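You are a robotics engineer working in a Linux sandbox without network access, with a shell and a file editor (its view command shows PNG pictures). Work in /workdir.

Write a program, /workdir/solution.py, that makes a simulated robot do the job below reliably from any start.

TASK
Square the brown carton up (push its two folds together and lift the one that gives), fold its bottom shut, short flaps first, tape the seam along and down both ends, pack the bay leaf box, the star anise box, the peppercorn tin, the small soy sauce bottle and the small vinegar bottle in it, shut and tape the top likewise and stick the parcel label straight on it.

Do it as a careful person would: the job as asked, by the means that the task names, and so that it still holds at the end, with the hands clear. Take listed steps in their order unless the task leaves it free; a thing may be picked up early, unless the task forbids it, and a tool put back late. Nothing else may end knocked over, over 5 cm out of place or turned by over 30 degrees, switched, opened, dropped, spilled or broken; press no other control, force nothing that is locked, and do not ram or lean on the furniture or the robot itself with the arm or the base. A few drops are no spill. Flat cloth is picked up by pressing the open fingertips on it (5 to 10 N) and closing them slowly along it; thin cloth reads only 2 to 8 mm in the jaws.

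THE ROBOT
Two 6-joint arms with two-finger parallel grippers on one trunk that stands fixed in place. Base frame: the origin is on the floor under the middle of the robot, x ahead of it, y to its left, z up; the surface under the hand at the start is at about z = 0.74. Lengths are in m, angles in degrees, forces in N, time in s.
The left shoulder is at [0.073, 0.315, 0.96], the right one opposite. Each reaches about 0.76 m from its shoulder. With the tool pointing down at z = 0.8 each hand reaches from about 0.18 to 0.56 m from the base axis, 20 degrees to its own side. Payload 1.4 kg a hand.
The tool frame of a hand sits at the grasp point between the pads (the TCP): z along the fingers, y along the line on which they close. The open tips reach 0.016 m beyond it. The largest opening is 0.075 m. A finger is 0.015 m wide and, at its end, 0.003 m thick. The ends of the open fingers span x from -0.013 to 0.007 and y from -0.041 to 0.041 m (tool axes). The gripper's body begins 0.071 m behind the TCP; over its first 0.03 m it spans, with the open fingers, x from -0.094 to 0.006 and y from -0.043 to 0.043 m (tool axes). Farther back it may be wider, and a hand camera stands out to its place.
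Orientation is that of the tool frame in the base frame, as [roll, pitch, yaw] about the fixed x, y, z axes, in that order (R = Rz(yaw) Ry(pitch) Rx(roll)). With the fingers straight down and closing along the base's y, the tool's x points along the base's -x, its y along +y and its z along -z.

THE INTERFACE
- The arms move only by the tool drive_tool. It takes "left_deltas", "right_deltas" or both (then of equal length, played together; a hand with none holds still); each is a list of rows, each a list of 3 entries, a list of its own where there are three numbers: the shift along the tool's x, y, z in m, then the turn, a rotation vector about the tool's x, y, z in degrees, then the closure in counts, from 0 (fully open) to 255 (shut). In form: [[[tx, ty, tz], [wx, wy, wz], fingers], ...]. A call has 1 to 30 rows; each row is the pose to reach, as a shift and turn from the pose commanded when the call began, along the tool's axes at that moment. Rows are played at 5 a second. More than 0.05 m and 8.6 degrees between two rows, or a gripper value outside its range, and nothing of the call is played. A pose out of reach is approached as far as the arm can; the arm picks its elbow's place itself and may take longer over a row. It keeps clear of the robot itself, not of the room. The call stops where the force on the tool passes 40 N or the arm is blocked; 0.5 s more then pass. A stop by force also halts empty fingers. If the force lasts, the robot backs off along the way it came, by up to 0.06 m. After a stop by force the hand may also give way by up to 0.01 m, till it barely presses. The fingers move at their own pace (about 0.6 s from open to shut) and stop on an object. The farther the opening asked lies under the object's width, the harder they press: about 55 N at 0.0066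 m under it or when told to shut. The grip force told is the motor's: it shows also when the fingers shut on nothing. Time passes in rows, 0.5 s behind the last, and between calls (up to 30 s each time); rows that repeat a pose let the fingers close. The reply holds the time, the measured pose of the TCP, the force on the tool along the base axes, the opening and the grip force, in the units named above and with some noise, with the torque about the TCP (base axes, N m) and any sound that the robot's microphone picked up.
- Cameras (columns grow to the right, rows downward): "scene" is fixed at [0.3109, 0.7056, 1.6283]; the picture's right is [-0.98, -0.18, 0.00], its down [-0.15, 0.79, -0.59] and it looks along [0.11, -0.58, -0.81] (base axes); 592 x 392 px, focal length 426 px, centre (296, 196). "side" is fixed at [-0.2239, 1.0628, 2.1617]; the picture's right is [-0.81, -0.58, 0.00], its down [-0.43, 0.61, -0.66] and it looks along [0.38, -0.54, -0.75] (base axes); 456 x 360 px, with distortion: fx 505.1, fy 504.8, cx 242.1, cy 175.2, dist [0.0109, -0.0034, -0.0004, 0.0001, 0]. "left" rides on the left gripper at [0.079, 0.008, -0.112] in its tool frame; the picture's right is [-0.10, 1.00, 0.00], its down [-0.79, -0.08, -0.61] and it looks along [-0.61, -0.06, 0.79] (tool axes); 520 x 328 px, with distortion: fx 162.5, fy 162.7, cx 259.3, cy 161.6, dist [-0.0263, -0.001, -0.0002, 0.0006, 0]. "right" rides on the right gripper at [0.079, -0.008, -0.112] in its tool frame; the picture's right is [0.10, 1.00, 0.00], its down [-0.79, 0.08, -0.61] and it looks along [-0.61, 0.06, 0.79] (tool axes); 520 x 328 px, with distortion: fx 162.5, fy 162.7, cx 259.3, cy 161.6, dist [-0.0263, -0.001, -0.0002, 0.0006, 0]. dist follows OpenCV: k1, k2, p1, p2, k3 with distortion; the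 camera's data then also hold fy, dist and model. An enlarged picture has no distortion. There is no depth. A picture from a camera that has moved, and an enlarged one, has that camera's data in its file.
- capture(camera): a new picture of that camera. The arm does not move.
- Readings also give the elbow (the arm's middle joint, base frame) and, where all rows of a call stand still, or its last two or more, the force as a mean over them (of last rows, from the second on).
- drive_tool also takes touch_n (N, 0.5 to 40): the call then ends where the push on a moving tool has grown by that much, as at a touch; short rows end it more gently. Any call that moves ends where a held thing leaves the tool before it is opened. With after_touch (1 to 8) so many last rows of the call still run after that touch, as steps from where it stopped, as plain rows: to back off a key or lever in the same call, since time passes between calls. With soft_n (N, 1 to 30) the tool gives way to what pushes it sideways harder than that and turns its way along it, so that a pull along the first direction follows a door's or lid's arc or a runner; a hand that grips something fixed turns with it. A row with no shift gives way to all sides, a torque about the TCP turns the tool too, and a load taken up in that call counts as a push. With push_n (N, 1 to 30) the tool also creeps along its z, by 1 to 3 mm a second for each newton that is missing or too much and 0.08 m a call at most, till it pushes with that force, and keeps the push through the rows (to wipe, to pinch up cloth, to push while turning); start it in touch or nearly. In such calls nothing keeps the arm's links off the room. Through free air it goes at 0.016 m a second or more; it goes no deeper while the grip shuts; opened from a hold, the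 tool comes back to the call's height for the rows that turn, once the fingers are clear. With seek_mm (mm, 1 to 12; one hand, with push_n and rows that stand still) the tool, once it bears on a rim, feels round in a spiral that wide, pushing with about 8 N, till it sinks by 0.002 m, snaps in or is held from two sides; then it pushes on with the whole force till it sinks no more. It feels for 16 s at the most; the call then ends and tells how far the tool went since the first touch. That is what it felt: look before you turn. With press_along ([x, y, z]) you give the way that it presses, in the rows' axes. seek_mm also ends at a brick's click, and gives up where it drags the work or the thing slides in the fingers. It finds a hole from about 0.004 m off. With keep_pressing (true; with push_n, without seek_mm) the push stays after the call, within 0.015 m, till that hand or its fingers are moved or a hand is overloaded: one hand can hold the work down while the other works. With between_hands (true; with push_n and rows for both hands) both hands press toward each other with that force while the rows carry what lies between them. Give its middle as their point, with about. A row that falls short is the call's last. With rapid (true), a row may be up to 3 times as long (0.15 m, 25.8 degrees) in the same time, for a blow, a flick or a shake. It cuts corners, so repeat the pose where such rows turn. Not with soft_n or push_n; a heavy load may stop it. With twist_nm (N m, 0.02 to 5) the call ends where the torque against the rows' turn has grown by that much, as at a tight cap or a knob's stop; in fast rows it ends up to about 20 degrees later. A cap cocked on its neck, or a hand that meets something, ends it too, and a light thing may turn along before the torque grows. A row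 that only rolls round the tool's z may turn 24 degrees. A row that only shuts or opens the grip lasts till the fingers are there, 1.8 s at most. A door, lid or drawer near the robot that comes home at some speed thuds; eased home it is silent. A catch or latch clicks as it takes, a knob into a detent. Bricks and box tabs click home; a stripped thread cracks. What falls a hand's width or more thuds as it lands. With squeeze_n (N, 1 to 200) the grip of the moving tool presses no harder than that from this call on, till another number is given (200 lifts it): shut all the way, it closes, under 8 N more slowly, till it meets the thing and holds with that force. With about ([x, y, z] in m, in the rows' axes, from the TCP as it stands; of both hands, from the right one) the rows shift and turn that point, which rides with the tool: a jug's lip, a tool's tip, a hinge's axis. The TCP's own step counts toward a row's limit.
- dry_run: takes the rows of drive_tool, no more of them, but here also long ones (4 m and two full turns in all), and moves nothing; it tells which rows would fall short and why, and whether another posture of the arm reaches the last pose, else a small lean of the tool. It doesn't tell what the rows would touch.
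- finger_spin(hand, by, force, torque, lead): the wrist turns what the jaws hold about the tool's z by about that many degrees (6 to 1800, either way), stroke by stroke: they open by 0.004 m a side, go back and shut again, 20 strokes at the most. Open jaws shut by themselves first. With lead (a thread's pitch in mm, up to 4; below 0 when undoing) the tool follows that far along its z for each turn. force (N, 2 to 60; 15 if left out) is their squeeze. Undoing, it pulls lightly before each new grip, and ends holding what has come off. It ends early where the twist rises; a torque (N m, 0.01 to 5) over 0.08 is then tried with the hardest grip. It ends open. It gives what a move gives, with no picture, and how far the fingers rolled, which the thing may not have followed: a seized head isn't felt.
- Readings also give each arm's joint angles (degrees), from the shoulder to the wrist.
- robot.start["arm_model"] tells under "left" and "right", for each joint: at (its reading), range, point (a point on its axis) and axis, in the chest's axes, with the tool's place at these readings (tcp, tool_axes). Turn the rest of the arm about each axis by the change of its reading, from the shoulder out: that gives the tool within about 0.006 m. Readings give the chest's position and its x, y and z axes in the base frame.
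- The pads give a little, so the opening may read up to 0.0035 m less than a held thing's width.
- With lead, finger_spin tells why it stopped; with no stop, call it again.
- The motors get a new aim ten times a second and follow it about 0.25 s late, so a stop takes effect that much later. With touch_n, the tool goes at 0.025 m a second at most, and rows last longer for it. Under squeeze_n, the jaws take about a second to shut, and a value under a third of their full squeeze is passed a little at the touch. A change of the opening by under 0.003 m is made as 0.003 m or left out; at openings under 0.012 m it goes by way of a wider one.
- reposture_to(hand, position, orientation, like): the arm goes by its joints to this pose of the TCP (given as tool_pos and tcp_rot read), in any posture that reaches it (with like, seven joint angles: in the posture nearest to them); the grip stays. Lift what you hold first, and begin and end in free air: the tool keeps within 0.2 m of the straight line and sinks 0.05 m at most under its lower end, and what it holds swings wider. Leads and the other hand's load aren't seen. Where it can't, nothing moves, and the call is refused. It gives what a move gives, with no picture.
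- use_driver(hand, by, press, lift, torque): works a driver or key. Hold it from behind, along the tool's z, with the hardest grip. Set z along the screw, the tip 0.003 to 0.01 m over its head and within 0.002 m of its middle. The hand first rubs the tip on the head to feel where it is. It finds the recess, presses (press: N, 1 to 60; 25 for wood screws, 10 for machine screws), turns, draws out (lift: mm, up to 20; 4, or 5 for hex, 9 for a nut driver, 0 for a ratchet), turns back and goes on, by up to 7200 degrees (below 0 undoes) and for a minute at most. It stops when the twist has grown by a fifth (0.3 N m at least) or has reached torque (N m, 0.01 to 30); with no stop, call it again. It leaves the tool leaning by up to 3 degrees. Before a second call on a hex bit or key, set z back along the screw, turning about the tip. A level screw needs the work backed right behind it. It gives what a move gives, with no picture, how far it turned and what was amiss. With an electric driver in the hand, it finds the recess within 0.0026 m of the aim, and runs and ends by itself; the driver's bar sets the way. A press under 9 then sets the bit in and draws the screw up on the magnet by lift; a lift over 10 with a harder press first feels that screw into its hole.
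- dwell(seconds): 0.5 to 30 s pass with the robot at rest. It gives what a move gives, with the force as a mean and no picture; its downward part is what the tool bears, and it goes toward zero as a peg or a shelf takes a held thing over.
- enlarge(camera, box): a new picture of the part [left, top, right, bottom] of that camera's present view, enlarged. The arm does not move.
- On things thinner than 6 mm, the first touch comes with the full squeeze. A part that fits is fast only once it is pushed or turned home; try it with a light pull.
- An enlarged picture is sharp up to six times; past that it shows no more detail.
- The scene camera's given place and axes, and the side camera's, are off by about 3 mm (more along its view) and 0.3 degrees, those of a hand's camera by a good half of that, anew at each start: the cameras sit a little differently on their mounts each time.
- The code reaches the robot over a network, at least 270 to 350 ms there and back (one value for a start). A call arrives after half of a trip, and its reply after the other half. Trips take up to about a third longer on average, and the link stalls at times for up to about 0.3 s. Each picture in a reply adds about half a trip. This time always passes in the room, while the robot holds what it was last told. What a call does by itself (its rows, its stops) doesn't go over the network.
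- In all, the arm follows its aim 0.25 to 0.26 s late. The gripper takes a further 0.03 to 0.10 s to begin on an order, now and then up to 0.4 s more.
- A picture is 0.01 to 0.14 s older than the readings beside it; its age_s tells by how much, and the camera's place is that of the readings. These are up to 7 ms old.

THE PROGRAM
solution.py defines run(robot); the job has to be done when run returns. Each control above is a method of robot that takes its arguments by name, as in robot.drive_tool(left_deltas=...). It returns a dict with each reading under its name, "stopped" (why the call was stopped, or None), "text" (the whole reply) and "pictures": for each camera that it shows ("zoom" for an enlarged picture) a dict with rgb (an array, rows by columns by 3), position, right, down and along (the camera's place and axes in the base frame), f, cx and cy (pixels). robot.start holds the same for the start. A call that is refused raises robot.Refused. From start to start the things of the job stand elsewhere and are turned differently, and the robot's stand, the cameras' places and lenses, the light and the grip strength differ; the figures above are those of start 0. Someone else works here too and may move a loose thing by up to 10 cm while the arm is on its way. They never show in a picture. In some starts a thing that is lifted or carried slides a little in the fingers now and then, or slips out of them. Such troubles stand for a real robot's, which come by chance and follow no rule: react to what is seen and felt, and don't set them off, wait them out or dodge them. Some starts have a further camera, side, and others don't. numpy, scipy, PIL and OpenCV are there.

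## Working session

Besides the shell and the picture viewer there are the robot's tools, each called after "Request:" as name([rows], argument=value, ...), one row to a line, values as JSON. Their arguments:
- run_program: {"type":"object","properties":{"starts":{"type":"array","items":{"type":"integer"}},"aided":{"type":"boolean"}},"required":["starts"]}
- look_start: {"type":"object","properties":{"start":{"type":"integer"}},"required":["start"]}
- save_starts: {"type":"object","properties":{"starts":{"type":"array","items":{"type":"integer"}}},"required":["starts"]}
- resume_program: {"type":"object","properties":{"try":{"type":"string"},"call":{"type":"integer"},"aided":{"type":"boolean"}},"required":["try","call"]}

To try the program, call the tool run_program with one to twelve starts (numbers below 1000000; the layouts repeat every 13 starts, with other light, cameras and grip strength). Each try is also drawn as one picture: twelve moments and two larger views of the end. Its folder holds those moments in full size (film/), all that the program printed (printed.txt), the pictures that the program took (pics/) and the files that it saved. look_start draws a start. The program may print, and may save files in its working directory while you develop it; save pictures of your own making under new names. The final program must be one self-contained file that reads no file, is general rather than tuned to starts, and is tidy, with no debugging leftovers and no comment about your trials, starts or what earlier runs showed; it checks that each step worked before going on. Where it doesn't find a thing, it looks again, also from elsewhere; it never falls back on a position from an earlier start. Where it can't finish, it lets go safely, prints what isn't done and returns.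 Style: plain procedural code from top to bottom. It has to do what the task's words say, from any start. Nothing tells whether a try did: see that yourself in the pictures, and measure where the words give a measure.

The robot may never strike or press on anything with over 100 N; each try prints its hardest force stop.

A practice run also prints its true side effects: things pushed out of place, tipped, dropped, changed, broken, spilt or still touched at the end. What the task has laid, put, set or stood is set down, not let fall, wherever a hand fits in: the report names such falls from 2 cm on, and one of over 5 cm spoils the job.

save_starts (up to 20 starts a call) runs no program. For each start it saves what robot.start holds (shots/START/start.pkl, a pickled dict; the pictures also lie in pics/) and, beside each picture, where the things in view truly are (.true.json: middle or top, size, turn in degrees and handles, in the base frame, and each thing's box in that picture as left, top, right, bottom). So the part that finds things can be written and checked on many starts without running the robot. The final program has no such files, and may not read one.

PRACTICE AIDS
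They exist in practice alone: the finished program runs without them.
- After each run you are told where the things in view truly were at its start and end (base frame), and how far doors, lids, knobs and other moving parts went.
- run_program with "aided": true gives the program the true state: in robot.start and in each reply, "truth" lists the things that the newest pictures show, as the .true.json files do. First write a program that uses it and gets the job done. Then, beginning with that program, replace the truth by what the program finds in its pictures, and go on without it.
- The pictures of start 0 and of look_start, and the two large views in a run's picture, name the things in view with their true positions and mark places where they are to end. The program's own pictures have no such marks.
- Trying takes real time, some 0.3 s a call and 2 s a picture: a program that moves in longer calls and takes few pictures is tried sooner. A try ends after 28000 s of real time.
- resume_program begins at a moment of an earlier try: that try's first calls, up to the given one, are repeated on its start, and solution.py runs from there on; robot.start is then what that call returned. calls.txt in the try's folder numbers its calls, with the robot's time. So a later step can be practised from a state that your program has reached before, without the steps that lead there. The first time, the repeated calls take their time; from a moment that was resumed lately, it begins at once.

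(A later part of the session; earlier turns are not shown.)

```bash
cd /workdir && cat new/j_flaps.py new/m_pack.py
```

```text
# ---------------------------------------------------------------- folding the flaps

SHORT_GRIPS = {hand: flap_grip(hand, 0, 0, -30 * SIDE[hand], SIDE[hand], 0.015) for hand in HANDS}
SLIDING_NEEDS = [(hand, T, 0.045, None) for hand in HANDS for T in (SHORT_GRIPS[hand], backed(SHORT_GRIPS[hand], 0.06))]
PAD_GAP = 0.04


def pad_pose(hand, angle, off=0.001):
    """The tool, in the carton's frame, with the pad of its outer finger on the short flap of its side."""
    s = SIDE[hand]
    lean = np.interp(angle, [95, 145], [22, 8]) if hand == "left" else 34
    R = aim([0.13, -s * sin(lean), -cos(lean)], Y)
    place = apply(flap_frame(hand, angle), [-0.028 * s, CARD + off, np.interp(angle, [90, 140], [0.053, 0.043])])
    return tip_at(place, R, TIP + s * PAD_GAP / 2 * Y)


def corner_grip(name, angle, slant):
    """The left hand, in the carton's frame, pinching a long flap at its left corner."""
    s = 1 if name == "near" else -1
    return flap_grip(name, angle, 0.092 * s, slant * s, -s, 0.02)


def between_arms(B):
    """The room between the arms when they pinch the short flaps of the carton at B."""
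    return min(ease("left", backed(B @ SHORT_GRIPS["left"], back)[None], (), outline("right", backed(B @ SHORT_GRIPS["right"], back)), 0.045)[0] for back in (0, 0.06))


def good_places(needs, height, yaws, step, avoid=(), leftmost=0.21):
    """Places for the standing carton that leave room for tool poses in its frame, each as (hand, pose or a choice of poses, opening, load).

    Returns them with the least and the mean of that room."""
    near, blocks = S["edges"][0] - 0.04 * (height == ON_BOTTOM), room("carton")
    B = flat_poses(lattice((0.34, -0.16), (0.55, leftmost), step, yaws), TABLE + height)
    rim = np.vstack([np.linspace([s * 0.08, -0.115, 0], [s * 0.08, 0.115, 0], 7) for s in (-1, 0, 1)]) + (0.012 - height) * UP
    rim = B[:, None, :3, 3] + rim @ B[:, :3, :3].transpose(0, 2, 1)
    score = np.minimum((rim[..., 0].min(1) - near) / 0.025, np.minimum(gaps(rim, blocks[1:] + list(avoid)).min(1) / 0.04, 1))
    total = score.copy()
    for hand, T, opening, load in needs:
        B, score, total = (v[score >= min(0.15, score.max())] for v in (B, score, total))
        own = np.max([ease(hand, B @ one, blocks, (), opening, load) for one in T.reshape(-1, 4, 4)], 0)
        score, total = np.minimum(score, own), total + own
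    return B, score, total / (1 + len(needs))


def best_place(needs, height, yaws, further=None, step=0.0125, **limits):
    """The best of the good places and the room it leaves; the best few are also judged by the function further."""
    B, score, mean = good_places(needs, height, yaws, step, **limits)
    if further:
        numbers = np.column_stack([B[:, :2, 3], [6 * yaw_of(T) for T in B], np.arange(len(B))])
        few = [int(pick[3]) for pick in peaks(numbers, score + mean / 2, min(36, len(B)), 0.02)]
        B, score, mean = B[few], np.minimum(score[few], [further(T) for T in B[few]]), mean[few]
    k = (score + mean / 2).argmax()
    log("  place", B[k, :2, 3], round(yaw_of(B[k])), "score", score[k].round(2)) if sys._getframe(1).f_code.co_name != "end_place" else None  #dbg
    return B[k], score[k]


def folding_needs(slant):
    needs = [(hand, T, PAD_GAP, None) for hand in HANDS for T in (SHORT_GRIPS[hand], backed(SHORT_GRIPS[hand], 0.055), pad_pose(hand, 0), pad_pose(hand, 98))]
    needs += [("left", corner_grip(name, angle, slant), 0.004, None) for name in ("far", "near") for angle in (78, 0, 45)]
    return needs + [("left", pad_pose("left", 150), PAD_GAP, None), ("left", backed(corner_grip("near", 0, slant), 0.05), 0.04, None)]


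def folding_place(height):
    places = {slant: best_place(folding_needs(slant), height, np.arange(-10, 46, 5)) for slant in (80, 70)}
    S["slant"] = max(places, key=lambda slant: places[slant][1] + slant / 100)
    return places[S["slant"]][0]


def pinch(grips, squeeze):
    """Grips flaps of the standing carton, given for each hand as the tool's pose in the carton's frame."""
    for _ in range(5):
        for hand, grip in grips.items():
            T = backed(S["things"]["carton"] @ grip, 0.06)
            if len(grips) > 1 and hand == "left" and ease(hand, T[None], (), other_arm(hand), 0.045, spare=0.05)[0] < ease(hand, T[None], ())[0]:
                rest("right")
            travel(hand, T, room(), 0.045)
        if not find_carton(grips):
            continue
        goals = {hand: S["things"]["carton"] @ grip for hand, grip in grips.items()}
        together({hand: [backed(T, 0.045), backed(T, 0.004)] for hand, T in goals.items()}, 0.012)
        for hand, T in goals.items():
            settle(hand, T, 4)
        S["opening"].update(dict.fromkeys(grips, 0.0))
        play({hand: [told(hand)] * 2 for hand in grips}, squeeze_n=squeeze)
        log("  pinch", *[(hand, width(hand), mm(tip_of(hand) - apply(T, TIP))) for hand, T in goals.items()], truth_line())  #dbg
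        if all(0.0015 < width(hand) < 0.006 for hand in grips):
            return
        let_flaps_go(grips, 0.045)
    raise Trouble("a flap of the carton could not be gripped")


def let_flaps_go(hands, opening, back=0.06):
    S["opening"].update(dict.fromkeys(hands, opening))
    play({hand: [told(hand)] * 2 for hand in hands})
    together({hand: [backed(told(hand), back)] for hand in hands}, 0.015)


def slide_to(W):
    """Pinches both short flaps, which squares the open carton, and slides it to W."""
    pinch(SHORT_GRIPS, 30)
    for T in line(S["things"]["carton"], W, 0.02, 5.0) + [W]:
        servo({hand: effort(T @ SHORT_GRIPS[hand], -1.5 * UP, free=UP) for hand in HANDS})
    S["things"]["carton"] = W
    log("  placed", mm(W[:3, 3]), round(yaw_of(W)), truth_line("placed"))  #dbg


def push_short_flap(hand, angles, held):
    """Folds the short flap that a hand pinches with the pad of its outer finger, while the other hand holds the carton at the pose held."""
    B = S["things"]["carton"]
    jaws(hand, PAD_GAP)
    go(hand, B @ pad_pose(hand, 0, 0.019), step=0.012)
    S["trim"][hand] = NONE
    for angle in angles:
        force = -np.interp(angle, [0, 12, 40, 75, 100, 140], [0, 1.5, 6.5, 6.5, 5, 5.5]) * (B @ flap_frame(hand, angle))[:3, 1]
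        misses = servo({hand: effort(B @ pad_pose(hand, angle), force), OTHER[hand]: effort(held, -2 * UP - force * (X + Y), free=UP)})
        if angle in (48, angles[-1]): log("  push", hand, angle, *[mm(m) for m in misses.values()], truth_line())  #dbg
    S["upper"][hand] = 90


def pinch_long_flap(name):
    """Pinches a long flap at its left corner; returns the tool's pose in that flap's frame."""
    grip = corner_grip(name, S["upper"][name], S["slant"])
    pinch({"left": grip}, 55)
    B, F = S["things"]["carton"], flap_frame(name, S["upper"][name])
    miss = (B @ F)[:3, :3].T @ (here("left")[:3, 3] - (B @ grip)[:3, 3])
    S["things"]["carton"] = moved(B, miss[1] * (B @ F)[:3, 1] * (X + Y))
    return moved(inv(F) @ grip, miss * (X + UP))


def drag(name, grip, W):
    """Slides the carton to W by the long flap that the left hand pinches, and lets that go."""
    play({"left": [T @ flap_frame(name, S["upper"][name]) @ grip for T in line(S["things"]["carton"], W, 0.008, 2.5)]})
    S["things"]["carton"] = W
    let_flaps_go(["left"], 0.025, 0.038)
    go("left", moved(told("left"), 0.045 * UP), step=0.015)


def roll_long_flap(name, grip, angles, most=0):
    """Turns the long flap that the left hand pinches through angles, pressing the carton down; most is how far it has been bent before."""
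    path = []
    for angle in angles:
        most, F = max(most, angle), S["things"]["carton"] @ flap_frame(name, angle)
        moment = max(0, min(0.4, 0.015 * most) - 0.0125 * (most - angle))
        path.append(pushing("left", F @ grip, -18 * moment * UP, F[:3, 0] * moment * (1 - 18 * grip[2, 3] * sin(angle))))
    play({"left": path})
    log("  roll", name, angle, mm(here("left")[:3, 3] - (F @ grip)[:3, 3]), rotvec((F @ grip)[:3, :3].T @ here("left")[:3, :3]).round(), truth_line())  #dbg
    S["upper"][name] = angle


def crease_long_flap(name, grip, start):
    roll_long_flap(name, grip, np.arange(start, 81, 2.5))
    wait(10)
    roll_long_flap(name, grip, np.arange(76, 45, -3), 80)


def fold_left_flap(W):
    """Squares the carton at W and bends its left short flap so far that it stays flat; the right hand keeps hold of the other."""
    slide_to(W)
    push_short_flap("left", (0, 12, 24, 36, 48, 62, 76, 90, 105, 120, 134, 146, 150), W @ SHORT_GRIPS["right"])
    wait(12)
    together({"left": [W @ pad_pose("left", angle) for angle in (120, 95, 70)] + [backed(W @ pad_pose("left", 70), 0.06)],
              "right": [W @ SHORT_GRIPS["right"]]}, 0.015)


def fold_right_flap():
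    """Holds the right short flap down until the far flap is over it, and creases that one."""
    grip = pinch_long_flap("far")
    push_short_flap("right", (0, 12, 24, 36, 48, 62, 76, 90, 100), S["things"]["carton"] @ flap_frame("far", 0) @ grip)
    roll_long_flap("far", grip, np.arange(2.5, 46, 2.5))
    go("right", backed(told("right"), 0.09), step=0.015)
    rest("right")
    crease_long_flap("far", grip, 47.5)
    let_flaps_go(["left"], 0.025)


def fold_flaps(height):
    """Folds the standing carton's upper short flaps in and creases the long ones, which stay half shut, and takes it to where it is taped."""
    W = folding_place(height)
    S["taping place"] = taping_place(height)
    if not S["upper"]["left"]:
        fold_left_flap(W)
    elif not S["upper"]["right"]:
        pinch({"right": SHORT_GRIPS["right"]}, 30)
    if not S["upper"]["right"]:
        fold_right_flap()
    grip = pinch_long_flap("near")
    crease_long_flap("near", grip, S["upper"]["near"] + 2.5)
    drag("near", grip, S["taping place"])
    log("  folded", truth_line("folded"))  #dbg


# ---------------------------------------------------------------- packing

PAD, FLOOR = np.array([-0.004, 0.0, 0.006]), CARD - HALF[2]
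HOLDS = {"bay leaf box": (0.022, 0.048, 14), "star anise box": (0.029, 0.045, 14), "peppercorn tin": (0.044, 0.05, 20),
         "small soy sauce bottle": (0.078, 0.025, 25), "small vinegar bottle": (0.078, 0.025, 25)}


def good_grip(name, lean, along=0.0, tilt=0.0):
    """The tool's pose in the frame of one of the goods, closing across it and leaning toward its -y."""
    return tip_at([0, along, HOLDS[name][0] - GOODS[name]["size"][2] / 2], rot(Y, tilt) @ leaning(-90, lean), PAD)


def slots():
    """For each of the goods its pose in the carton as it is let go, and the grip that gets it there.

    All keep out of the left end, which the short flap there swings through."""
    def by_reach(*names):
        return sorted(names, key=lambda name: np.linalg.norm((S["things"][name][:3, 3] - ARM["left"]["point"][0])[:2]) if name in S["things"] else 0)

    (lower, upper), (near, far), places = by_reach(*list(GOODS)[:2]), by_reach(*list(GOODS)[3:]), {}
    for name, x, y, z, tilt, lean in (("peppercorn tin", -0.04, -0.072, 0, 17, 43), (near, 0.025, 0.016, -CARD, -4, -7), (lower, 0.031, None, 0, -14, 40),
                                      (far, -0.03, 0.008, -CARD, 6, -4), (upper, 0.029, None, GOODS[lower]["size"][2], -12, 40)):
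        size = GOODS[name]["size"]
        middle = y or max(-0.067, size[1] / 2 + 0.009 - HALF[1])
        P = pose([x, middle, FLOOR + z + size[0] / 2 * sin(abs(tilt))], rot(Y, tilt)) @ pose(size[2] / 2 * UP)
        places[name] = P, good_grip(name, lean, 0 if y else -0.067 - middle)
    return places


def entry(P, grip):
    """Poses of the tool from over the flaps down to a slot; a steep hand leans more while it is high up, where the wrist would be at its end."""
    T, rise = P @ grip, ON_FLAPS + 0.025 - P[2, 3] + np.linalg.norm(grip[:3, 3]) / 2 + 0.02
    more = max(0, 24 + math.degrees(math.asin(grip[1, 2])))
    return [tip_at(apply(T, PAD) + height * UP, rot(X, -more * ramp(height, 0.07, rise)) @ T[:3, :3], PAD) for height in (rise, 0.75 * rise, 0.5 * rise, 0.25 * rise, 0.012, 0.003, 0)]


def good_balls(name):
    x, y, z = GOODS[name]["size"] / 2
    return np.array([[0, b * (y - x), c * max(z - x, 0), 1.15 * x] for b in (-1, 1) for c in (-1, 1)])


def ways_to_take(name, grips):
    """The frames that one of the goods can be given where it stands, each with each of the grips, and the room that the hand has for them."""
    T = S["things"][name]
    frames = np.repeat(T @ pose(NONE, rot(UP, np.arange(0.0, 360, 10 if GOODS[name]["round"] else 180))), len(grips), 0)
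    grips = np.tile(grips, (len(frames) // len(grips), 1, 1))
    blocks = room(name, "tray")
    score = np.min([ease("left", moved(frames @ grips, above * UP), blocks, (), HOLDS[name][1] + 0.02) for above in (0, 0.04, 0.09)], 0)
    return frames, grips, np.minimum(score, 20 * (0.38 - np.abs((frames @ grips)[:, 2, 1])))


def any_grips(name):
    grips = np.array([good_grip(name, lean, along, tilt) for lean in range(-10, 56, 5) for along in ([0] if GOODS[name]["round"] else (-0.012, 0, 0.012)) for tilt in (0, -14, 14)])
    return grips, 1.2 * np.abs(grips[:, 2, 1])


def take_good(name, grips, flaws):
    """Grips one of the goods with the best of some grips and lifts it."""
    (_, wide, squeeze), higher = HOLDS[name], 0.0
    for _ in range(6):
        frames, options, score = ways_to_take(name, grips)
        k = (np.minimum(score, 0.75) + 0.1 * score - np.resize(flaws, len(score))).argmax()
        log("  take", name, "score", score[k].round(2), "tool", (frames[k] @ options[k])[:3, 2])  #dbg
        if score[k] < -0.3:
            raise Trouble(f"the {name} is out of reach")
        spin = inv(S["things"][name]) @ frames[k]
        travel("left", moved(frames[k] @ options[k], 0.085 * UP), room(), WIDE)
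        if not look_again(name, ["left"]):
            continue
        P = S["things"][name] = S["things"][name] @ spin
        T = P @ pose(higher * UP) @ options[k]
        S["opening"]["left"] = min(wide + 0.024, WIDE)
        go("left", moved(T, 0.035 * UP), step=0.015)
        settle("left", moved(T, 0.035 * UP))
        go("left", moved(told("left"), -0.035 * UP), step=0.01)
        settle("left", T, 3)
        jaws("left", 0.0, squeeze_n=squeeze)
        log("  took", width("left"), mm(tip_of("left") - apply(T, TIP)))  #dbg
        if -0.005 < width("left") - wide < (0.0035 if "bottle" in name else 0.008):
            hold("left", name, options[k], good_balls(name))
            return go("left", moved(T, 0.01 * UP), moved(T, 0.1 * UP), step=0.02)
        higher += 0.004 * np.sign(width("left") - wide)
        jaws("left", min(wide + 0.024, WIDE))
        go("left", moved(T, 0.09 * UP), step=0.02)
        S["things"][name] = P @ inv(spin)
    raise Trouble(f"the {name} could not be gripped")


def put_good(way):
    """Takes what the left hand holds down a way of tool poses, lets it go and comes back."""
    name = S["held"]["left"]["name"]
    for T in way[:1] + way[:-1]:
        miss = servo({"left": effort(T)}, 0.015)["left"]
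        if np.abs(miss).max() > 0.005: log("  down", mm(T[2, 3] - way[-1][2, 3]), mm(miss), width("left"))  #dbg
    miss = servo({"left": effort(way[-1], -1.5 * UP, free=UP)})["left"]
    log("  put", mm(miss), width("left"))  #dbg
    if miss[2] > 0.016:
        raise Trouble(f"the {name} does not go down to its place")
    jaws("left", width("left") + 0.01)
    empty("left")
    for T in way[-3::-1]:
        servo({"left": effort(T)}, 0.02)


def stand_good(P):
    """Stands what the left hand holds at P, on the table or the tray."""
    name, grip = S["held"]["left"]["name"], S["held"]["left"]["grip"]
    way = [moved(P @ grip, height * UP) for height in (0.09, 0.04, 0.012, 0.003, 0)]
    travel("left", way[0], room())
    put_good(way)
    S["things"][name] = pose(P[:3, 3]) if GOODS[name]["round"] and P[2, 2] > 0.9 else P


def staging_place(name, grips):
    """A free place on the table where one of the goods can be both put down and taken with these grips."""
    size, blocks = GOODS[name]["size"], room()
    P = flat_poses(lattice((S["edges"][0] + 0.06, -0.1), (0.58, 0.68), 0.025, np.arange(0, 360, 15)), TABLE + size[2] / 2)
    score = (gaps(P[:, :3, 3], blocks[1:]) - size[1] / 2) / 0.04
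    for grip, above in itertools.product(grips, (0, 0.1)):
        P, score = P[score > 0.3], score[score > 0.3]
        score = np.minimum(score, ease("left", moved(P @ grip, above * UP), blocks, (), WIDE))
    return P[score.argmax()]


def pack_good(name, P, grip):
    if ways_to_take(name, grip[None])[2].max() < 0.45:
        take_good(name, *any_grips(name))
        stand_good(staging_place(name, [S["held"]["left"]["grip"], grip]))
        log("  staging", mm(S["things"][name][:2, 3]))  #dbg
    take_good(name, grip[None], [0])
    for _ in range(4):
        travel("left", S["things"]["carton"] @ entry(P, grip)[0], room())
        if find_carton(["left"]):
            break
    put_good([S["things"]["carton"] @ T for T in entry(P, grip)])
    shot(name, "left"); log("  in", name, mm(apply(inv(true_carton()), D["recent"][name]["centre"] + D["shift"]) - P[:3, 3]) if name in D["recent"] else "", truth_line())  #dbg


def next_good(places):
    """Of the goods still to be packed, the one that is freest to take; the upper box waits for the lower."""
    lowest_box = min(GOODS, key=lambda name: places[name][0][2, 3] if name in places and not GOODS[name]["round"] else 9)
    ready = [name for name in places if GOODS[name]["round"] or name == lowest_box]
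    scores = [max(min(ways_to_take(name, places[name][1][None])[2].max(), 0.7), min(ways_to_take(name, any_grips(name)[0])[2].max(), 0.7) - 0.25) for name in ready]
    return ready[np.argmax(scores)]


def pack():
    rest("right")
    places = S["slots"]
    while any(name in S["things"] for name in GOODS):
        name = next_good({name: place for name, place in places.items() if name in S["things"]})
        pack_good(name, *places[name])
    rest("left")


def packing_place():
    """Where the open carton can be packed without being in the way of the goods, and both its short flaps can be gripped."""
    places, blocks = S.setdefault("slots", slots()), room("carton", *GOODS)
    takes = [frames @ grips for name in places if name in S["things"] for frames, grips, _ in [ways_to_take(name, np.array([good_grip(name, lean) for lean in (10, 25, 40)]))]]

    def further(B):
        return min([ease("left", T, blocks + [block(B, [-ON_SIDE, -END, -0.1], [ON_SIDE, END, ON_FLAPS])], (), WIDE, spare=0.03).max() for T in takes] + [between_arms(B)])

    needs = [("left", entry(P, grip)[k], HOLDS[name][1] + 0.01, None) for name, (P, grip) in places.items() for k in (-1, 2, 0)]
    return best_place(needs + SLIDING_NEEDS, ON_BOTTOM, np.arange(10, 81, 10), further)[0]
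```

```bash
cd /workdir && grep -h "gun grip" runs/10[23]_start*/log.txt | sed 's/.*gun grip//' | tr -s ' ' | tr '\n' ';' | cut -c1-3000; echo; grep -n "roll \[" runs/103_start54/log.txt | head -24 | cut -c1-170; cat dev/dev.py | head -150
```

```text
 [1 0 1] [0.1 0.3 0.3] 0.0218; [-1 -1 1] [-0.4 0.1 -0.2] 0.0218; [-2 -2 -2] [0.1 0. 0.1] 0.0218; [-1 -2 -3] [0. 0.1 0.2] 0.0218; [0 0 -1] [-0. -0.3 -0.1] 0.0218; [1 0 -1] [-0.7 0.1 -0. ] 0.0218; [0 -1 -1] [-0.7 0.1 0. ] 0.0218; [2 -1 0] [0.4 -0.4 -0.2] 0.0218; [-6 0 -4] [-0.2 0.4 -0.1] 0.0217; [0 -1 -1] [-0.9 0.1 0.2] 0.0217; [2 -1 -1] [-0.7 0.2 -0.1] 0.0217; [-1 0 -1] [-0.3 -0.4 0.1] 0.0219; [1 -1 -2] [-0.9 0.2 0.1] 0.0219; [0 1 -1] [-0.7 0.3 0.4] 0.0219; [0 -1 -2] [-0.7 0.2 0.2] 0.0219; [1 -1 -1] [0.4 -0.3 -0.2] 0.0219; [-1 0 -1] [-0.4 -0.4 -0.1] 0.0218; [2 -1 1] [-0.1 0.1 -0.2] 0.0217; [0 -2 1] [-0.8 0.4 0.2] 0.0217; [1 0 -2] [-0.8 0.4 0.1] 0.0217; [1 0 2] [0.8 0.3 -0.3] 0.022; [1 0 0] [-0. 0.1 0.1] 0.0218; [2 1 0] [-0. 0.4 -0. ] 0.0218; [1 2 -2] [-0.4 0.3 -0.2] 0.0218; [0 -1 -1] [-0.6 0.3 -0.1] 0.0218; [-4 -2 -4] [0.1 0.3 0.1] 0.0217; [1 1 0] [-0.4 -0.5 -0.3] 0.0217; [1 -1 0] [0.3 -0.5 0.2] 0.0218; [-1 -1 -1] [-0.8 0. 0.2] 0.0218; [0 -4 9] [-1.2 4.1 0.3] 0.0218; [-2 -3 8] [-0.9 4.1 0.5] 0.0218; [-2 0 -3] [0.2 -0.3 -0. ] 0.0218; [0 0 -1] [-0.6 0.3 0. ] 0.0218; [-2 -1 1] [-0.4 0.4 -0.5] 0.0218; [0 0 -2] [-0.8 0.3 -0. ] 0.0218; [0 -1 -1] [0.8 -0.4 0.1] 0.0218; [-1 0 1] [0.1 0.1 0. ] 0.0217; [0 -1 -1] [-0.8 0.3 -0. ] 0.0217; [1 0 -2] [-0.8 0.1 0.1] 0.0217; [0 0 0] [-0.2 -0.6 0.1] 0.0217; [0 1 3] [-0.5 0.3 -0.3] 0.0217; [-2 -3 -3] [-0.6 0.2 -0.4] 0.0217; [2 0 1] [0.6 -0.2 -0.2] 0.0217; [-2 -1 -2] [-0.1 0. 0.3] 0.0219; [1 1 -1] [-0.6 0. -0.5] 0.0219; [-2 1 -2] [-0.2 0.3 -0.2] 0.0219; [3 0 0] [0.6 -0.6 -0.3] 0.0219; [2 0 1]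 [0.4 -0. 0.2] 0.0219; [-2 -2 0] [-0.7 -0.4 -0.2] 0.0219; [-1 1 1] [-0.5 0.4 -0.1] 0.0219; [2 0 0] [0.9 -0.7 -0.3] 0.0219; [0 -1 0] [0.1 0.3 0.3] 0.0219; [0 1 -3] [-0.6 -0.2 -0.1] 0.0219; [0 1 -2] [-0.6 -0.2 -0.3] 0.0219; [0 0 -2] [0.5 -0.4 -0.1] 0.0219;

81:roll [-146 -5] 86 0 at [-4 -145 -13] trim [3 0 5]
82:roll [-134 -5] 86 0 at [0 -131 -7] trim [3 -2 6]
84:roll [-126 -5] 86 2 at [-3 -121 -7] trim [5 0 7]
85:roll [-126 -5] 86 5 at [-1 -115 -8] trim [5 0 9]
86:roll [-126 -5] 86 5 at [-1 -115 -8] trim [6 0 11]
87:roll [-115 4] 86 5.0 at [1 -114 3] trim [5 0 11]
88:roll [-115 13] 86 5.0 at [0 -113 10] trim [5 0 13]
89:roll [-115 23] 86 5.0 at [-1 -113 21] trim [6 0 15] heard: rip
90:roll [-115 32] 86 4.4 at [-1 -113 32] trim [6 0 15] heard: rip
91:roll [-115 41] 86 3.8 at [0 -113 43] trim [6 0 14]
92:roll [-115 50] 86 3.1 at [2 -114 57] trim [5 0 9]
93:roll [-115 80] 86 0 at [4 -113 89] trim [2 -2 3]
94:roll [-103 78] 86 0 at [-2 -103 71] trim [3 -2 8]
95:roll [-91 74] 86 0 at [2 -93 77] trim [2 -1 7]
96:roll [-91 64] 86 2.5 at [7 -96 70] trim [-3 3 0] heard: rip
97:roll [-91 64] 86 5 at [2 -92 68] trim [-4 3 0]
99:roll [-76 64] 82 5 at [-1 -80 68] trim [-3 6 0] heard: rip
100:roll [-61 64] 80 5 at [-1 -63 68] trim [-3 7 0] heard: rip
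101:roll [-46 64] 77 5 at [0 -46 69] trim [-3 7 0] heard: rip
102:roll [-30 64] 75 5 at [-1 -30 68] trim [-2 7 0]
103:roll [-15 64] 75 5 at [0 -17 68] trim [-2 8 0] heard: rip
104:roll [0 64] 75 5 at [-1 -1 69] trim [-1 9 0] heard: rip
106:roll [18 64] 66 5 at [-1 21 68] trim [-1 7 0] heard: rip
107:roll [35 64] 58 5 at [-3 36 68] trim [1 7 0] heard: rip
# ---------------------------------------------------------------- development only
import resource, pickle, copy, os, sys, time, traceback
np.set_printoptions(precision=3, suppress=True, linewidth=220)
LOG = open("log.txt", "w"); SHOTS = []; D = dict(truth={}, fresh={}, shift=np.zeros(3), n=0, kept=[])
def mm(v): return np.round(np.asarray(v) * 1000).astype(int) if np.ndim(v) else round(v * 1000)
def log(*a):
    print(" ".join(" ".join(str(x) for x in a).split()).replace("[ ", "["), file=LOG, flush=True)
def said(): return " ".join(l for l in S["reply"]["text"].split("\n") if not l.startswith(("left", "right", "chest", "time")))
def after_call(paths):
    s = re.sub(r"stops so far: \d+(, the hardest at \d+ N)? ?", "", said())
    if s and s not in ("heard: rip",) and "roll_to" not in [f.name for f in traceback.extract_stack()]: log("   said", S["reply"]["time_s"], s[:200])
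    if "out of reach" in S["reply"]["text"]:
        log("   REACH", [l[:420] for l in S["reply"]["text"].split("\n") if "reach" in l], [(inverse(READ[h], S["sent"][h]).round(), inverse(READ[h], read_pose(h)).round()) for h in paths])
    D["rips"] = D.get("rips", 0) + s.count("rip")
def note(reply):
    D["fresh"] = {t["name"]: t for t in reply.get("truth") or []}; D["truth"].update(D["fresh"]); D["recent"] = {**D.get("recent", {}), **D["fresh"]}
def after_look(reply, picture): note(reply)
def aided(): return bool(D["truth"])
TRUE_NAMES = {"gun": "red tape gun", "label": "parcel label", "carton": "brown carton"}
def true_miss(name, T):
    t = D["truth"].get(TRUE_NAMES.get(name, name))
    if not t: return ""
    e = T[:2, 3] - t["centre"][:2]
    if name == "carton" and not S["upper"]: D["shift"] = np.r_[e, 0]
    return f"miss {mm(e)} {wrap(yaw_of(T) - t['yaw'] - 90 * (name == 'carton')):.0f}"
def keep(tag, im):
    im = cv2.resize(np.ascontiguousarray(im[..., ::-1]), (520, 344), interpolation=cv2.INTER_AREA)
    cv2.putText(im, tag, (4, 16), cv2.FONT_HERSHEY_SIMPLEX, 0.55, (0, 255, 255), 2); SHOTS.append(im)
    k = (len(SHOTS) - 1) // 9 * 9; ims = SHOTS[k:k + 9]; n = 3 if len(ims) > 4 else 2
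    ims = ims + [np.zeros_like(im)] * (-len(ims) % n)
    cv2.imwrite(f"m{k//9}.jpg", np.vstack([np.hstack(ims[i:i + n]) for i in range(0, len(ims), n)]), [1, 88])
def shot(tag, camera=None, place=None, radius=0.2):
    camera = camera or list(S["whole"])[-1]
    camera = camera if camera in HANDS or camera in S["whole"] else "scene"
    place = S["things"]["carton"][:3, 3] + 0.03 * UP if place is None else place
    picture = look(camera, place, radius); keep(tag, picture["rgb"]); return picture
def peek(camera="scene"): note(S["robot"].capture(camera=camera))
def true_carton():
    """The carton's pose from the truth, shifted into the program's own frame; its way up is what the program believes."""
    B, f = S["things"]["carton"], D["recent"]
    t = f.get("brown carton inside")
    if abs(B[2, 2]) > 0.9 and not t and "brown carton" in f:
        t = f["brown carton"]; yaw, mine = t["yaw"] + 90, yaw_of(B)
        xy = min((np.array(t["centre"][:2]) + s * 0.0768 * rot(UP, yaw)[:2, 0] for s in (1, -1)), key=lambda p: np.linalg.norm(p - B[:2, 3]))
    elif abs(B[2, 2]) > 0.9 and t:
        xy, yaw = np.array(t["top"][:2]), t["yaw"] + 90; mine = yaw_of(B)
    elif abs(B[2, 1]) > 0.9 and "brown carton" in f:
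        t = f["brown carton"]; yaw, mine = t["yaw"], yaw_of(B)
        xy = min((np.array(t["centre"][:2]) + s * 0.0768 * rot(UP, yaw)[:2, 0] for s in (1, -1)), key=lambda p: np.linalg.norm(p - B[:2, 3]))
    elif abs(B[2, 0]) > 0.9 and "brown carton" in f:
        t = f["brown carton"]; xy, yaw = np.array(t["centre"][:2]), t["yaw"] + 90; mine = math.degrees(math.atan2(-B[1, 2], -B[0, 2]))
    else: return None
    return pose([*(xy + D["shift"][:2]), B[2, 3]], rot(UP, wrap(yaw - mine, 180)) @ B[:3, :3])
def truth_line(tag=None, camera=None):
    if tag and not aided(): shot(tag, camera)
    if not (aided() and (CHATTY or tag)): return ""
    D["recent"] = {}
    shot(tag, camera) if tag else peek()
    f = D["recent"]; t = f.get("brown carton inside") or f.get("brown carton"); s = ""
    if t: s = f"c={mm(np.array((t.get('top') or t['centre'])) + D['shift'])} y={t['yaw'] + 90:.0f} t={f.get('brown carton', {}).get('tilt', '')} "
    for n in ("left", "right", "back"):
        if f"brown carton {n} wall" in f: s += f"{n[0]}w={f[f'brown carton {n} wall']['now']:.0f} "; break
    for end in ("bottom", "top"):
        s += end[0].upper() + ":" + ",".join(f"{n[0]}{f[k]['now']:.0f}" for n in ("left", "right", "front", "back") for k in [f"brown carton {n} {end} flap"] if k in f) + " "
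    return s
def record(tag, pictures):
    D["n"] += 1
    pickle.dump(dict(tag=tag, pictures=[{k: v for k, v in p.items() if k != "colours"} for p in pictures], truth=D["recent"], shift=D["shift"], true=true_carton() if aided() and S["upper"] else None, all=D["truth"],
                     S={k: S.get(k) for k in ("things", "upper", "lower", "edges", "wood")}), open(f"rec{D['n']:02d}.pkl", "wb"))
def skip(n):
    if n == 0 and RESUME:
        robot = S["robot"]; state, arm, read, d = pickle.load(open(f"/workdir/runs/{RESUME[0]}/ck{RESUME[1]}.pkl", "rb"))
        S.update(state, robot=robot); ARM.update(arm); READ.update(read); D.update(d, n=0)
    if n == 0 and not RESUME: note(S["robot"].start)
    return bool(RESUME) and n <= RESUME[1] or n > LAST
def checkpoint(n):
    wait(0.5); log(f"CHECK {n} {STEPS[n][0]} t={S['reply']['time_s']} cpu={time.process_time():.0f} {time.strftime('%H:%M')} {resource.getrusage(0).ru_maxrss >> 10}MB")
    pickle.dump(({k: v for k, v in S.items() if k not in ("robot", "last seen in")}, ARM, READ, D), open(f"ck{n}.pkl", "wb"))
def failed(trouble, tries):
    log("FAILED", trouble, traceback.format_exc().split("\n")[-12:-2:2])
    log("  last:", [l[:260] for l in S["reply"]["text"].split("\n") if "reach" in l or "stop" in l or "joint" in l])
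    if "carton" in S["things"]:
        for camera in S["whole"]: shot("failed", camera, radius=0.3)
    return tries >= GIVE_UP
GIVE_UP = 1
_load_arms = load_arms
def load_arms(start):
    if RESUME:
        state, arm, read, d = pickle.load(open(f"/workdir/runs/{RESUME[0]}/ck{RESUME[1]}.pkl", "rb")); ARM.update(arm); READ.update(read)
    else: _load_arms(start)
def true_roller(look=True):
    if look and not (aided() and CHATTY): return ""
    if look: D["recent"] = {}; peek(list(S["whole"])[-1])
    t = D["recent"].get("red tape gun"); B = true_carton()
    if not t or B is None: return ""
    G = here("right") @ inv(WORKING); c = np.array(t["centre"]); d = np.array(t["handles"][0]) - c
    R = Rot.align_vectors([unit(d), G[:3, 2]], [unit([-0.094, -0.017, 0]), [0, 0, 1]], [100, 1])[0].as_matrix()
    return f"true {mm(apply(inv(B), c + D['shift'] + R @ ROLLER))} box {mm(apply(inv(S['things']['carton']), B[:3, 3])[:2])}"

def carton_seen(pictures, B, fits):
    before = S["things"]["carton"]; T = true_carton() if aided() else None; best = max(fits, key=lambda f: f[2])
    miss = "" if T is None else f"miss {mm(B[:2, 3] - T[:2, 3])} {rotvec(B[:3, :3] @ T[:3, :3].T)[2]:.0f}"
    log("  carton", mm(B[:2, 3]), "moved", mm(B[:2, 3] - before[:2, 3]), round(apart(before, B)[1]), f"sh={best[1]:.0f}" * bool(abs(best[1]) > 2), *D.pop("fits"), miss, "" if best[2] > 0.13 else "UNCLEAR", "" if best is fits[0] else "OTHER WAY")
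    if best[2] < 0.17 or best is not fits[0] or T is not None and apart(B, T)[0] > 0.008: record(traceback.extract_stack()[-3].name, pictures)
_glance = glance
def glance(*a, **k):
    D["recent"] = {}
    return _glance(*a, **k)
def record_gun(tag):
    if not aided(): return
    D["recent"] = {}; G = here("right") @ inv(WORKING); P = [look(c, G[:3, 3], 0.2) for c in S["whole"]] + [look(h) for h in HANDS]
    log("  gun at", tag, mm(apply(inv(S["things"]["carton"]) @ G, ROLLER)), true_roller(False)); D["n"] += 1
    pickle.dump(dict(tag=tag, pictures=P, truth=D["recent"], shift=D["shift"], right=here("right"), B=S["things"]["carton"], wood=S["wood"]), open(f"gun{D['n']:02d}.pkl", "wb"))
def search_seen(name, pictures, T, score):
    t = D["truth"].get(TRUE_NAMES.get(name, name))
    if "edges" in S and (score < 0.5 or t and np.linalg.norm(T[:2, 3] - t["centre"][:2] - D["shift"][:2]) > 0.01): record(name, pictures)
_open_cameras = open_cameras
def open_cameras():
    _open_cameras()
    if aided() and round(S["robot"].start["left_tool_pos"][0] * 1e4) % 2 and "side" in S["whole"]:
        del S["whole"]["side"], S["stands"]["side"]; log("  NO SIDE")
```

```bash
cd /workdir && grep -n "CHECK 8" runs/103_start54/log.txt; sed -n '/CHECK 8/,$p' runs/103_start54/log.txt | head -40 | cut -c1-150; echo ----; sed -n 107,135p runs/103_start54/log.txt | cut -c1-150
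```

```text
215:CHECK 8 fold its top flaps t=1371.9 cpu=116 06:26 316MB
CHECK 8 fold its top flaps t=1371.9 cpu=116 06:26 316MB
seen gun [0.371 -0.565 0.769] 30 0.6 miss [-4 -4] 1 [0.59 0.39 0.25 0.21]
gun grip [0 -1 -1] [-0.6 0.3 -0.1] 0.0218
carton [535 -156] moved [7 4] 0 0.19/0.34/249 miss [1 -3] 0
roof [-1 1 2] c=[533 -152 748] y=225 t=90 rw=89 B:f90,b90 T:r92,f90,b90
roll [-146 -5] 86 0 at [-1 -145 -3] trim [1 0 -2]
roll [-134 -5] 86 0 at [-2 -131 -18] trim [2 -2 7]
gun at start [-2 -131 -18] true [-6 -133 -27] box [2 4]
roll [-126 -5] 86 2 at [-2 -120 -7] trim [4 0 8]
roll [-126 -5] 86 5 at [-2 -115 -7] trim [5 0 9] heard: rip
roll [-126 -5] 86 5 at [-2 -115 -8] trim [6 0 11]
roll [-115 4] 86 5.0 at [3 -115 6] trim [4 0 9] heard: rip
roll [-115 13] 86 5.0 at [0 -105 10] trim [4 0 11] heard: snap, rip
roll [-115 23] 86 5.0 at [-1 -104 17] trim [5 0 15]
roll [-115 32] 86 4.4 at [0 -105 30] trim [5 0 17] heard: rip
roll [-115 41] 86 3.8 at [-1 -106 41] trim [6 0 17]
roll [-115 50] 86 3.1 at [-1 -106 51] trim [6 0 17]
roll [-115 80] 86 0 at [4 -112 86] trim [4 -3 13]
roll [-103 78] 86 0 at [1 -104 85] trim [3 -2 9]
roll [-91 74] 86 0 at [-1 -90 74] trim [4 -3 9]
roll [-91 64] 86 2.5 at [4 -103 65] trim [1 5 0]
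roll [-91 64] 86 5 at [-14 -108 38] trim [11 16 0]
gun at corner [-14 -108 38] true [-16 -127 29] box [0 14]
roll [-76 64] 82 5 at [-14 -106 35] trim [16 33 0]
roll [-61 64] 80 5 at [-10 -67 35] trim [18 32 0]
roll [-46 64] 77 5 at [-11 -57 37] trim [17 32 0]
roll [-30 64] 75 5 at [-11 -35 37] trim [19 30 0]
roll [-15 64] 75 5 at [-10 -23 36] trim [20 29 0]
roll [0 64] 75 5 at [-12 -10 35] trim [21 29 0]
gun at half [-12 -10 35] true [-6 -125 28] box [6 104]
roll [18 64] 66 5 at [-21 61 17] trim [36 -2 0] heard: snap
roll [35 64] 58 5 at [-12 48 18] trim [41 -8 0]
roll [53 64] 49 5 at [0 45 28] trim [41 -3 0]
roll [70 64] 40 5 at [7 67 32] trim [36 -1 0]
REACH ['left hand out of reach, approached as far as the arm can: row 9 (row 9: the arm would meet the other arm; short by 0.005 m and 1.0 degrees)'] 
REACH ['left hand out of reach, approached as far as the arm can: row 1 (row 1: the arm would meet the other arm; short by 0.008 m and 1.0 degrees)'] 
roll [85 32] 40 3.5 at [17 71 27] trim [24 9 0]
roll [93 32] 40 3.5 at [13 93 26] trim [15 10 0]
roll [101 32] 40 3.5 at [7 103 26] trim [10 8 0]
roll [109 32] 40 3.5 at [2 110 26] trim [9 8 0]
----
roll [35 64] 58 5 at [-3 36 68] trim [1 7 0] heard: rip
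roll [53 64] 49 5 at [-5 55 66] trim [5 5 0] heard: rip
roll [70 64] 40 5 at [-4 70 66] trim [7 5 0] heard: rip
roll [85 66] 40 3.5 at [-2 82 66] trim [9 7 0]
roll [93 66] 40 3.5 at [1 92 66] trim [8 7 0] heard: rip
roll [101 66] 40 3.5 at [0 101 66] trim [8 7 0]
roll [109 66] 40 3.5 at [0 108 66] trim [9 8 0]
roll [118 69] 40 0 at [7 123 71] trim [4 4 -2]
roll [146 66] 40 0 at [0 148 62] trim [4 3 1]
roll [146 42] 40 0 at [4 149 48] trim [1 0 -4]
roll [134 42] 40 0 at [-2 135 34] trim [3 -1 1]
roll [126 42] 40 2.5 at [1 129 39] trim [2 0 3]
gun at edge [1 129 39] true [2 126 33] box [1 3]
roll [129 42] 40 5.5 at [-3 123 42] trim [4 0 3] heard: rip
roll [123 32] 40 5.5 at [0 122 38] trim [4 0 -1] heard: rip
roll [122 23] 40 5.5 at [1 123 28] trim [4 0 -4]
roll [123 14] 40 5.5 at [1 123 16] trim [3 0 -5] heard: rip
roll [123 5] 40 5.5 at [0 123 4] trim [3 0 -5]
roll [123 -4] 40 5.5 at [1 123 -4] trim [3 0 -5]
roll [123 -4] 48 4.5 at [-2 120 -13] trim [4 0 1]
roll [123 -4] 56 4.5 at [6 121 0] trim [0 0 -3] heard: snap
roll [123 -4] 64 4.5 at [14 124 10] trim [-10 0 -13]
roll [143 -4] 50 0 at [-10 147 -14] trim [-3 -3 -6]
carton [502 -85] moved [7 -1] 4 0.28/0.64/270 0.22/0.57/310 miss [2 -2] 0
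tape [-99 -99 -99 22 21 22 22 23 22 23 23 15 14 14 15 27 24 23 22]
CHECK 5 tape its bottom t=753.2 cpu=80 06:13 316MB
end place 0.66
nip room [np.float64(0.9), np.float64(0.93)]
carton [502 -86] moved [-1 0] 1 0.24/0.35/393 miss [1 -2] -0
```

```bash
cd /workdir && for f in runs/103_start*/log.txt; do echo $f; awk '/roll \[-126 -5\] 86 5/{w=$0} /roll \[-[0-9]+ 50\] 86/{print w; print $0} /roll \[-[0-9]+ 64\] 86 5 /{print $0}' $f | sed 's/trim.*//' | tr '\n' '|' | tr -s ' '; echo; done
```

```text
runs/103_start52/log.txt

runs/103_start54/log.txt
roll [-126 -5] 86 5 at [-1 -115 -8] |roll [-115 50] 86 3.1 at [2 -114 57] |roll [-91 64] 86 5 at [2 -92 68] |roll [-126 -5] 86 5 at [-2 -115 -8] |roll [-115 50] 86 3.1 at [-1 -106 51] |roll [-91 64] 86 5 at [-14 -108 38] |
runs/103_start55/log.txt
roll [-126 -5] 86 5 at [-1 -122 -7] |roll [-122 50] 86 3.1 at [0 -123 51] |roll [-98 64] 86 5 at [3 -100 71] |
runs/103_start56/log.txt
roll [-126 -5] 86 5 at [-2 -117 -7] |roll [-117 50] 86 3.1 at [1 -115 52] |roll [-93 64] 86 5 at [0 -92 62] |roll [-126 -5] 86 5 at [-1 -123 -7] |roll [-123 50] 86 3.1 at [0 -123 51] |roll [-99 64] 86 5 at [5 -101 67] |roll [-126 -5] 86 5 at [0 -125 -7] |roll [-125 50] 86 3.1 at [4 -116 58] |roll [-101 64] 86 5 at [1 -99 61] |
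runs/103_start57/log.txt
roll [-126 -5] 86 5 at [-2 -119 -8] |roll [-119 50] 86 3.1 at [1 -117 52] |roll [-95 64] 86 5 at [-1 -92 61] |roll [-126 -5] 86 5 at [0 -123 -7] |roll [-123 50] 86 3.1 at [1 -123 50] |roll [-99 64] 86 5 at [4 -100 71] |roll [-126 -5] 86 5 at [-2 -115 -7] |roll [-115 50] 86 3.1 at [5 -108 57] |roll [-91 64] 86 5 at [-5 -87 60] |
runs/103_start58/log.txt
roll [-126 -5] 86 5 at [-1 -120 -7] |roll [-120 50] 86 3.1 at [1 -120 51] |roll [-96 64] 86 5 at [3 -98 65] |roll [-126 -5] 86 5 at [0 -120 -6] |roll [-120 50] 86 3.1 at [5 -116 58] |roll [-96 64] 86 5 at [-2 -93 64] |
runs/103_start60/log.txt
roll [-126 -5] 86 5 at [-3 -116 -8] |roll [-116 50] 86 3.1 at [2 -114 51] |roll [-92 64] 86 5 at [1 -93 63] |roll [-126 -5] 86 5 at [-1 -120 -7] |roll [-120 50] 86 3.1 at [0 -120 51] |roll [-96 64] 86 5 at [3 -97 73] |
runs/103_start62/log.txt
roll [-126 -5] 86 5 at [-1 -121 -7] |roll [-121 50] 86 3.1 at [1 -119 52] |roll [-97 64] 86 5 at [1 -96 62] |roll [-126 -5] 86 5 at [0 -124 -7] |roll [-124 50] 86 3.1 at [2 -125 51] |roll [-100 64] 86 5 at [4 -103 72] |
runs/103_start63/log.txt
roll [-126 -5] 86 5 at [-1 -121 -6] |roll [-121 50] 86 3.1 at [1 -123 52] |roll [-97 64] 86 5 at [2 -99 70] |roll [-126 -5] 86 5 at [1 -121 -5] |roll [-121 50] 86 3.1 at [4 -113 60] |roll [-97 64] 86 5 at [-3 -92 63] |
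runs/103_start64/log.txt
roll [-126 -5] 86 5 at [-1 -122 -7] |roll [-122 50] 86 3.1 at [1 -123 53] |roll [-98 64] 86 5 at [3 -101 69] |roll [-126 -5] 86 5 at [0 -124 -5] |roll [-124 50] 86 3.1 at [0 -125 50] |roll [-100 64] 86 5 at [2 -100 66] |
```

```bash
cd /workdir && for f in runs/10[0-3]_start*/log.txt runs/09[5-9]_start*/log.txt; do grep -q "label grip" $f && { echo $f; grep -h "label grip\|label on\|dab" $f | sed 's/label //' | tr -s ' ' | tr '\n' '|' | cut -c1-520; echo; }; done
```

```text
runs/102_start46/log.txt
grip [30 1 32 180] 0.79|on [-18 -51] -38.2 0.18 miss [-86 -488] -34|on [-5 1] 5.6 0.86 miss [-2 -1] 1|on [2 0] 1.2 0.87 miss [0 -1] 1|CHECK 11 lay the on it t=1761.2 cpu=129 04:40 287MB|dab left 10 0.92|on [10 -12] -3.1 0.92 miss [0 -2] -0|CHECK 12 press the on t=1850.2 cpu=132 04:41 287MB|

runs/102_start48/log.txt
grip [-30 -1 24 180] 0.73|on [-31 -11] -17.3 0.24 miss [-22 -311] -3|on [3 5] -5.2 0.79 miss [-4 4] -3|on [7 11] -4.5 0.86 miss [7 -3] -7|on [-1 -15] 9.1 0.94 miss [-5 4] 1|on [-7 4] 3.1 0.94 miss [-4 3] 0|CHECK 11 lay the on it t=1642.9 cpu=118 04:36 293MB|dab right 11 0.99|on [8 -15] 2.5 0.94 miss [-4 3] 1|CHECK 12 press the on t=1727.2 cpu=120 04:38 293MB|

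runs/103_start57/log.txt
grip [-60 -1 24 180] 0.69|on [-15 -11] 28.0 0.31 miss [-39 -331] 27|on [6 11] -27.2 0.49 miss [-4 -4] -27|on [6 -12] 26.4 0.92 miss [-15 -2] 0|on [2 11] -35.7 0.46 miss [-6 -12] -42|on [0 -8] 38.7 0.93 miss [-15 -2] 1|CHECK 11 lay the on it t=1748.5 cpu=122 06:39 281MB|dab right 9 1.0|on [0 4] 2.0 0.89 miss [-12 -3] 2|CHECK 12 press the on t=1829.3 cpu=124 06:40 281MB|

runs/103_start58/log.txt
grip [30 1 32 180] 0.72|on [-3 -48] -27.2 0.17 miss [-67 -505] -24|on [-5 -2] 7.7 0.91 miss [-5 0] 1|on [1 0] -0.3 0.95 miss [-3 0] 0|CHECK 11 lay the on it t=1731.5 cpu=148 06:36 446MB|dab left 10 0.91|on [51 32] 16.5 0.23 miss [189 282] -79|dab left 10 0.94|on [30 -42] -68.0 0.05 miss [105 321] -167|

runs/103_start60/log.txt
grip [75 1 40 180] 0.66|on [-8 17] 17.8 0.35 miss [-36 -371] 17|on [7 21] -0.6 0.66 miss [14 -15] -1|on [-4 -19] 0.2 0.94 miss [-4 -2] 1|on [-7 -7] 3.2 0.94 miss [-4 -1] 0|on [-1 1] -0.3 0.93 miss [-3 -1] -0|CHECK 11 lay the on it t=1716.4 cpu=118 06:35 281MB|dab left 10 1.0|on [-3 0] 0.9 0.86 miss [1 -3] 0|CHECK 12 press the on t=1808.0 cpu=121 06:37 281MB|

runs/103_start62/log.txt
grip [0 1 32 180] 0.66|on [-46 -60] 15.3 0.23 miss [-95 -302] 20|on [-9 7] -3.0 0.85 miss [0 3] -0|on [-1 -1] -0.3 0.85 miss [-1 4] -0|CHECK 11 lay the on it t=1628.2 cpu=121 06:33 281MB|dab right 11 1.0|on [-8 -2] -2.5 0.91 miss [-2 4] 0|CHECK 12 press the on t=1719.3 cpu=123 06:35 281MB|

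runs/103_start63/log.txt
grip [15 1 32 180] 0.7|on [30 -54] 10.1 0.06 miss [-45 -374] 30|on [-6 16] 3.4 0.64 miss [8 3] 3|on [1 -2] 2.6 0.64 miss [8 3] 7|CHECK 11 lay the on it t=1603.4 cpu=127 06:33 281MB|dab right 11 0.33|on [-3 -5] -3.0 0.93 miss [0 6] 0|CHECK 12 press the on t=1693.0 cpu=129 06:35 281MB|

runs/103_start64/log.txt
grip [-30 -1 24 180] 0.7|on [-8 -42] 0.0 0.14 miss [-33 -335] 14|on [2 13] -8.6 0.76 miss [9 5] -7|on [11 -3] -7.3 0.72 miss [6 2] -13|on [-5 -1] 11.1 0.84 miss [8 8] 2|on [-6 6] 7.6 0.77 miss [13 0] 4|CHECK 11 lay the on it t=1714.4 cpu=136 06:37 304MB|dab right 11 0.95|on [-1 9] -2.0 0.84 miss [7 6] 1|CHECK 12 press the on t=1798.8 cpu=139 06:38 304MB|

runs/097_start1/log.txt
grip [0 -1 32 180] 0.65|on [-34 -43] -0.8 0.07 miss [-34 -328] 18|on [-1 -1] -0.1 0.93 miss [-7 -3] -0|CHECK 11 lay the on it t=1741.1 cpu=191|dab right 16 0.79|on [-2 -2] -0.0 0.93 miss [-6 -3] 0|CHECK 12 press the on t=1829.8 cpu=195|
```

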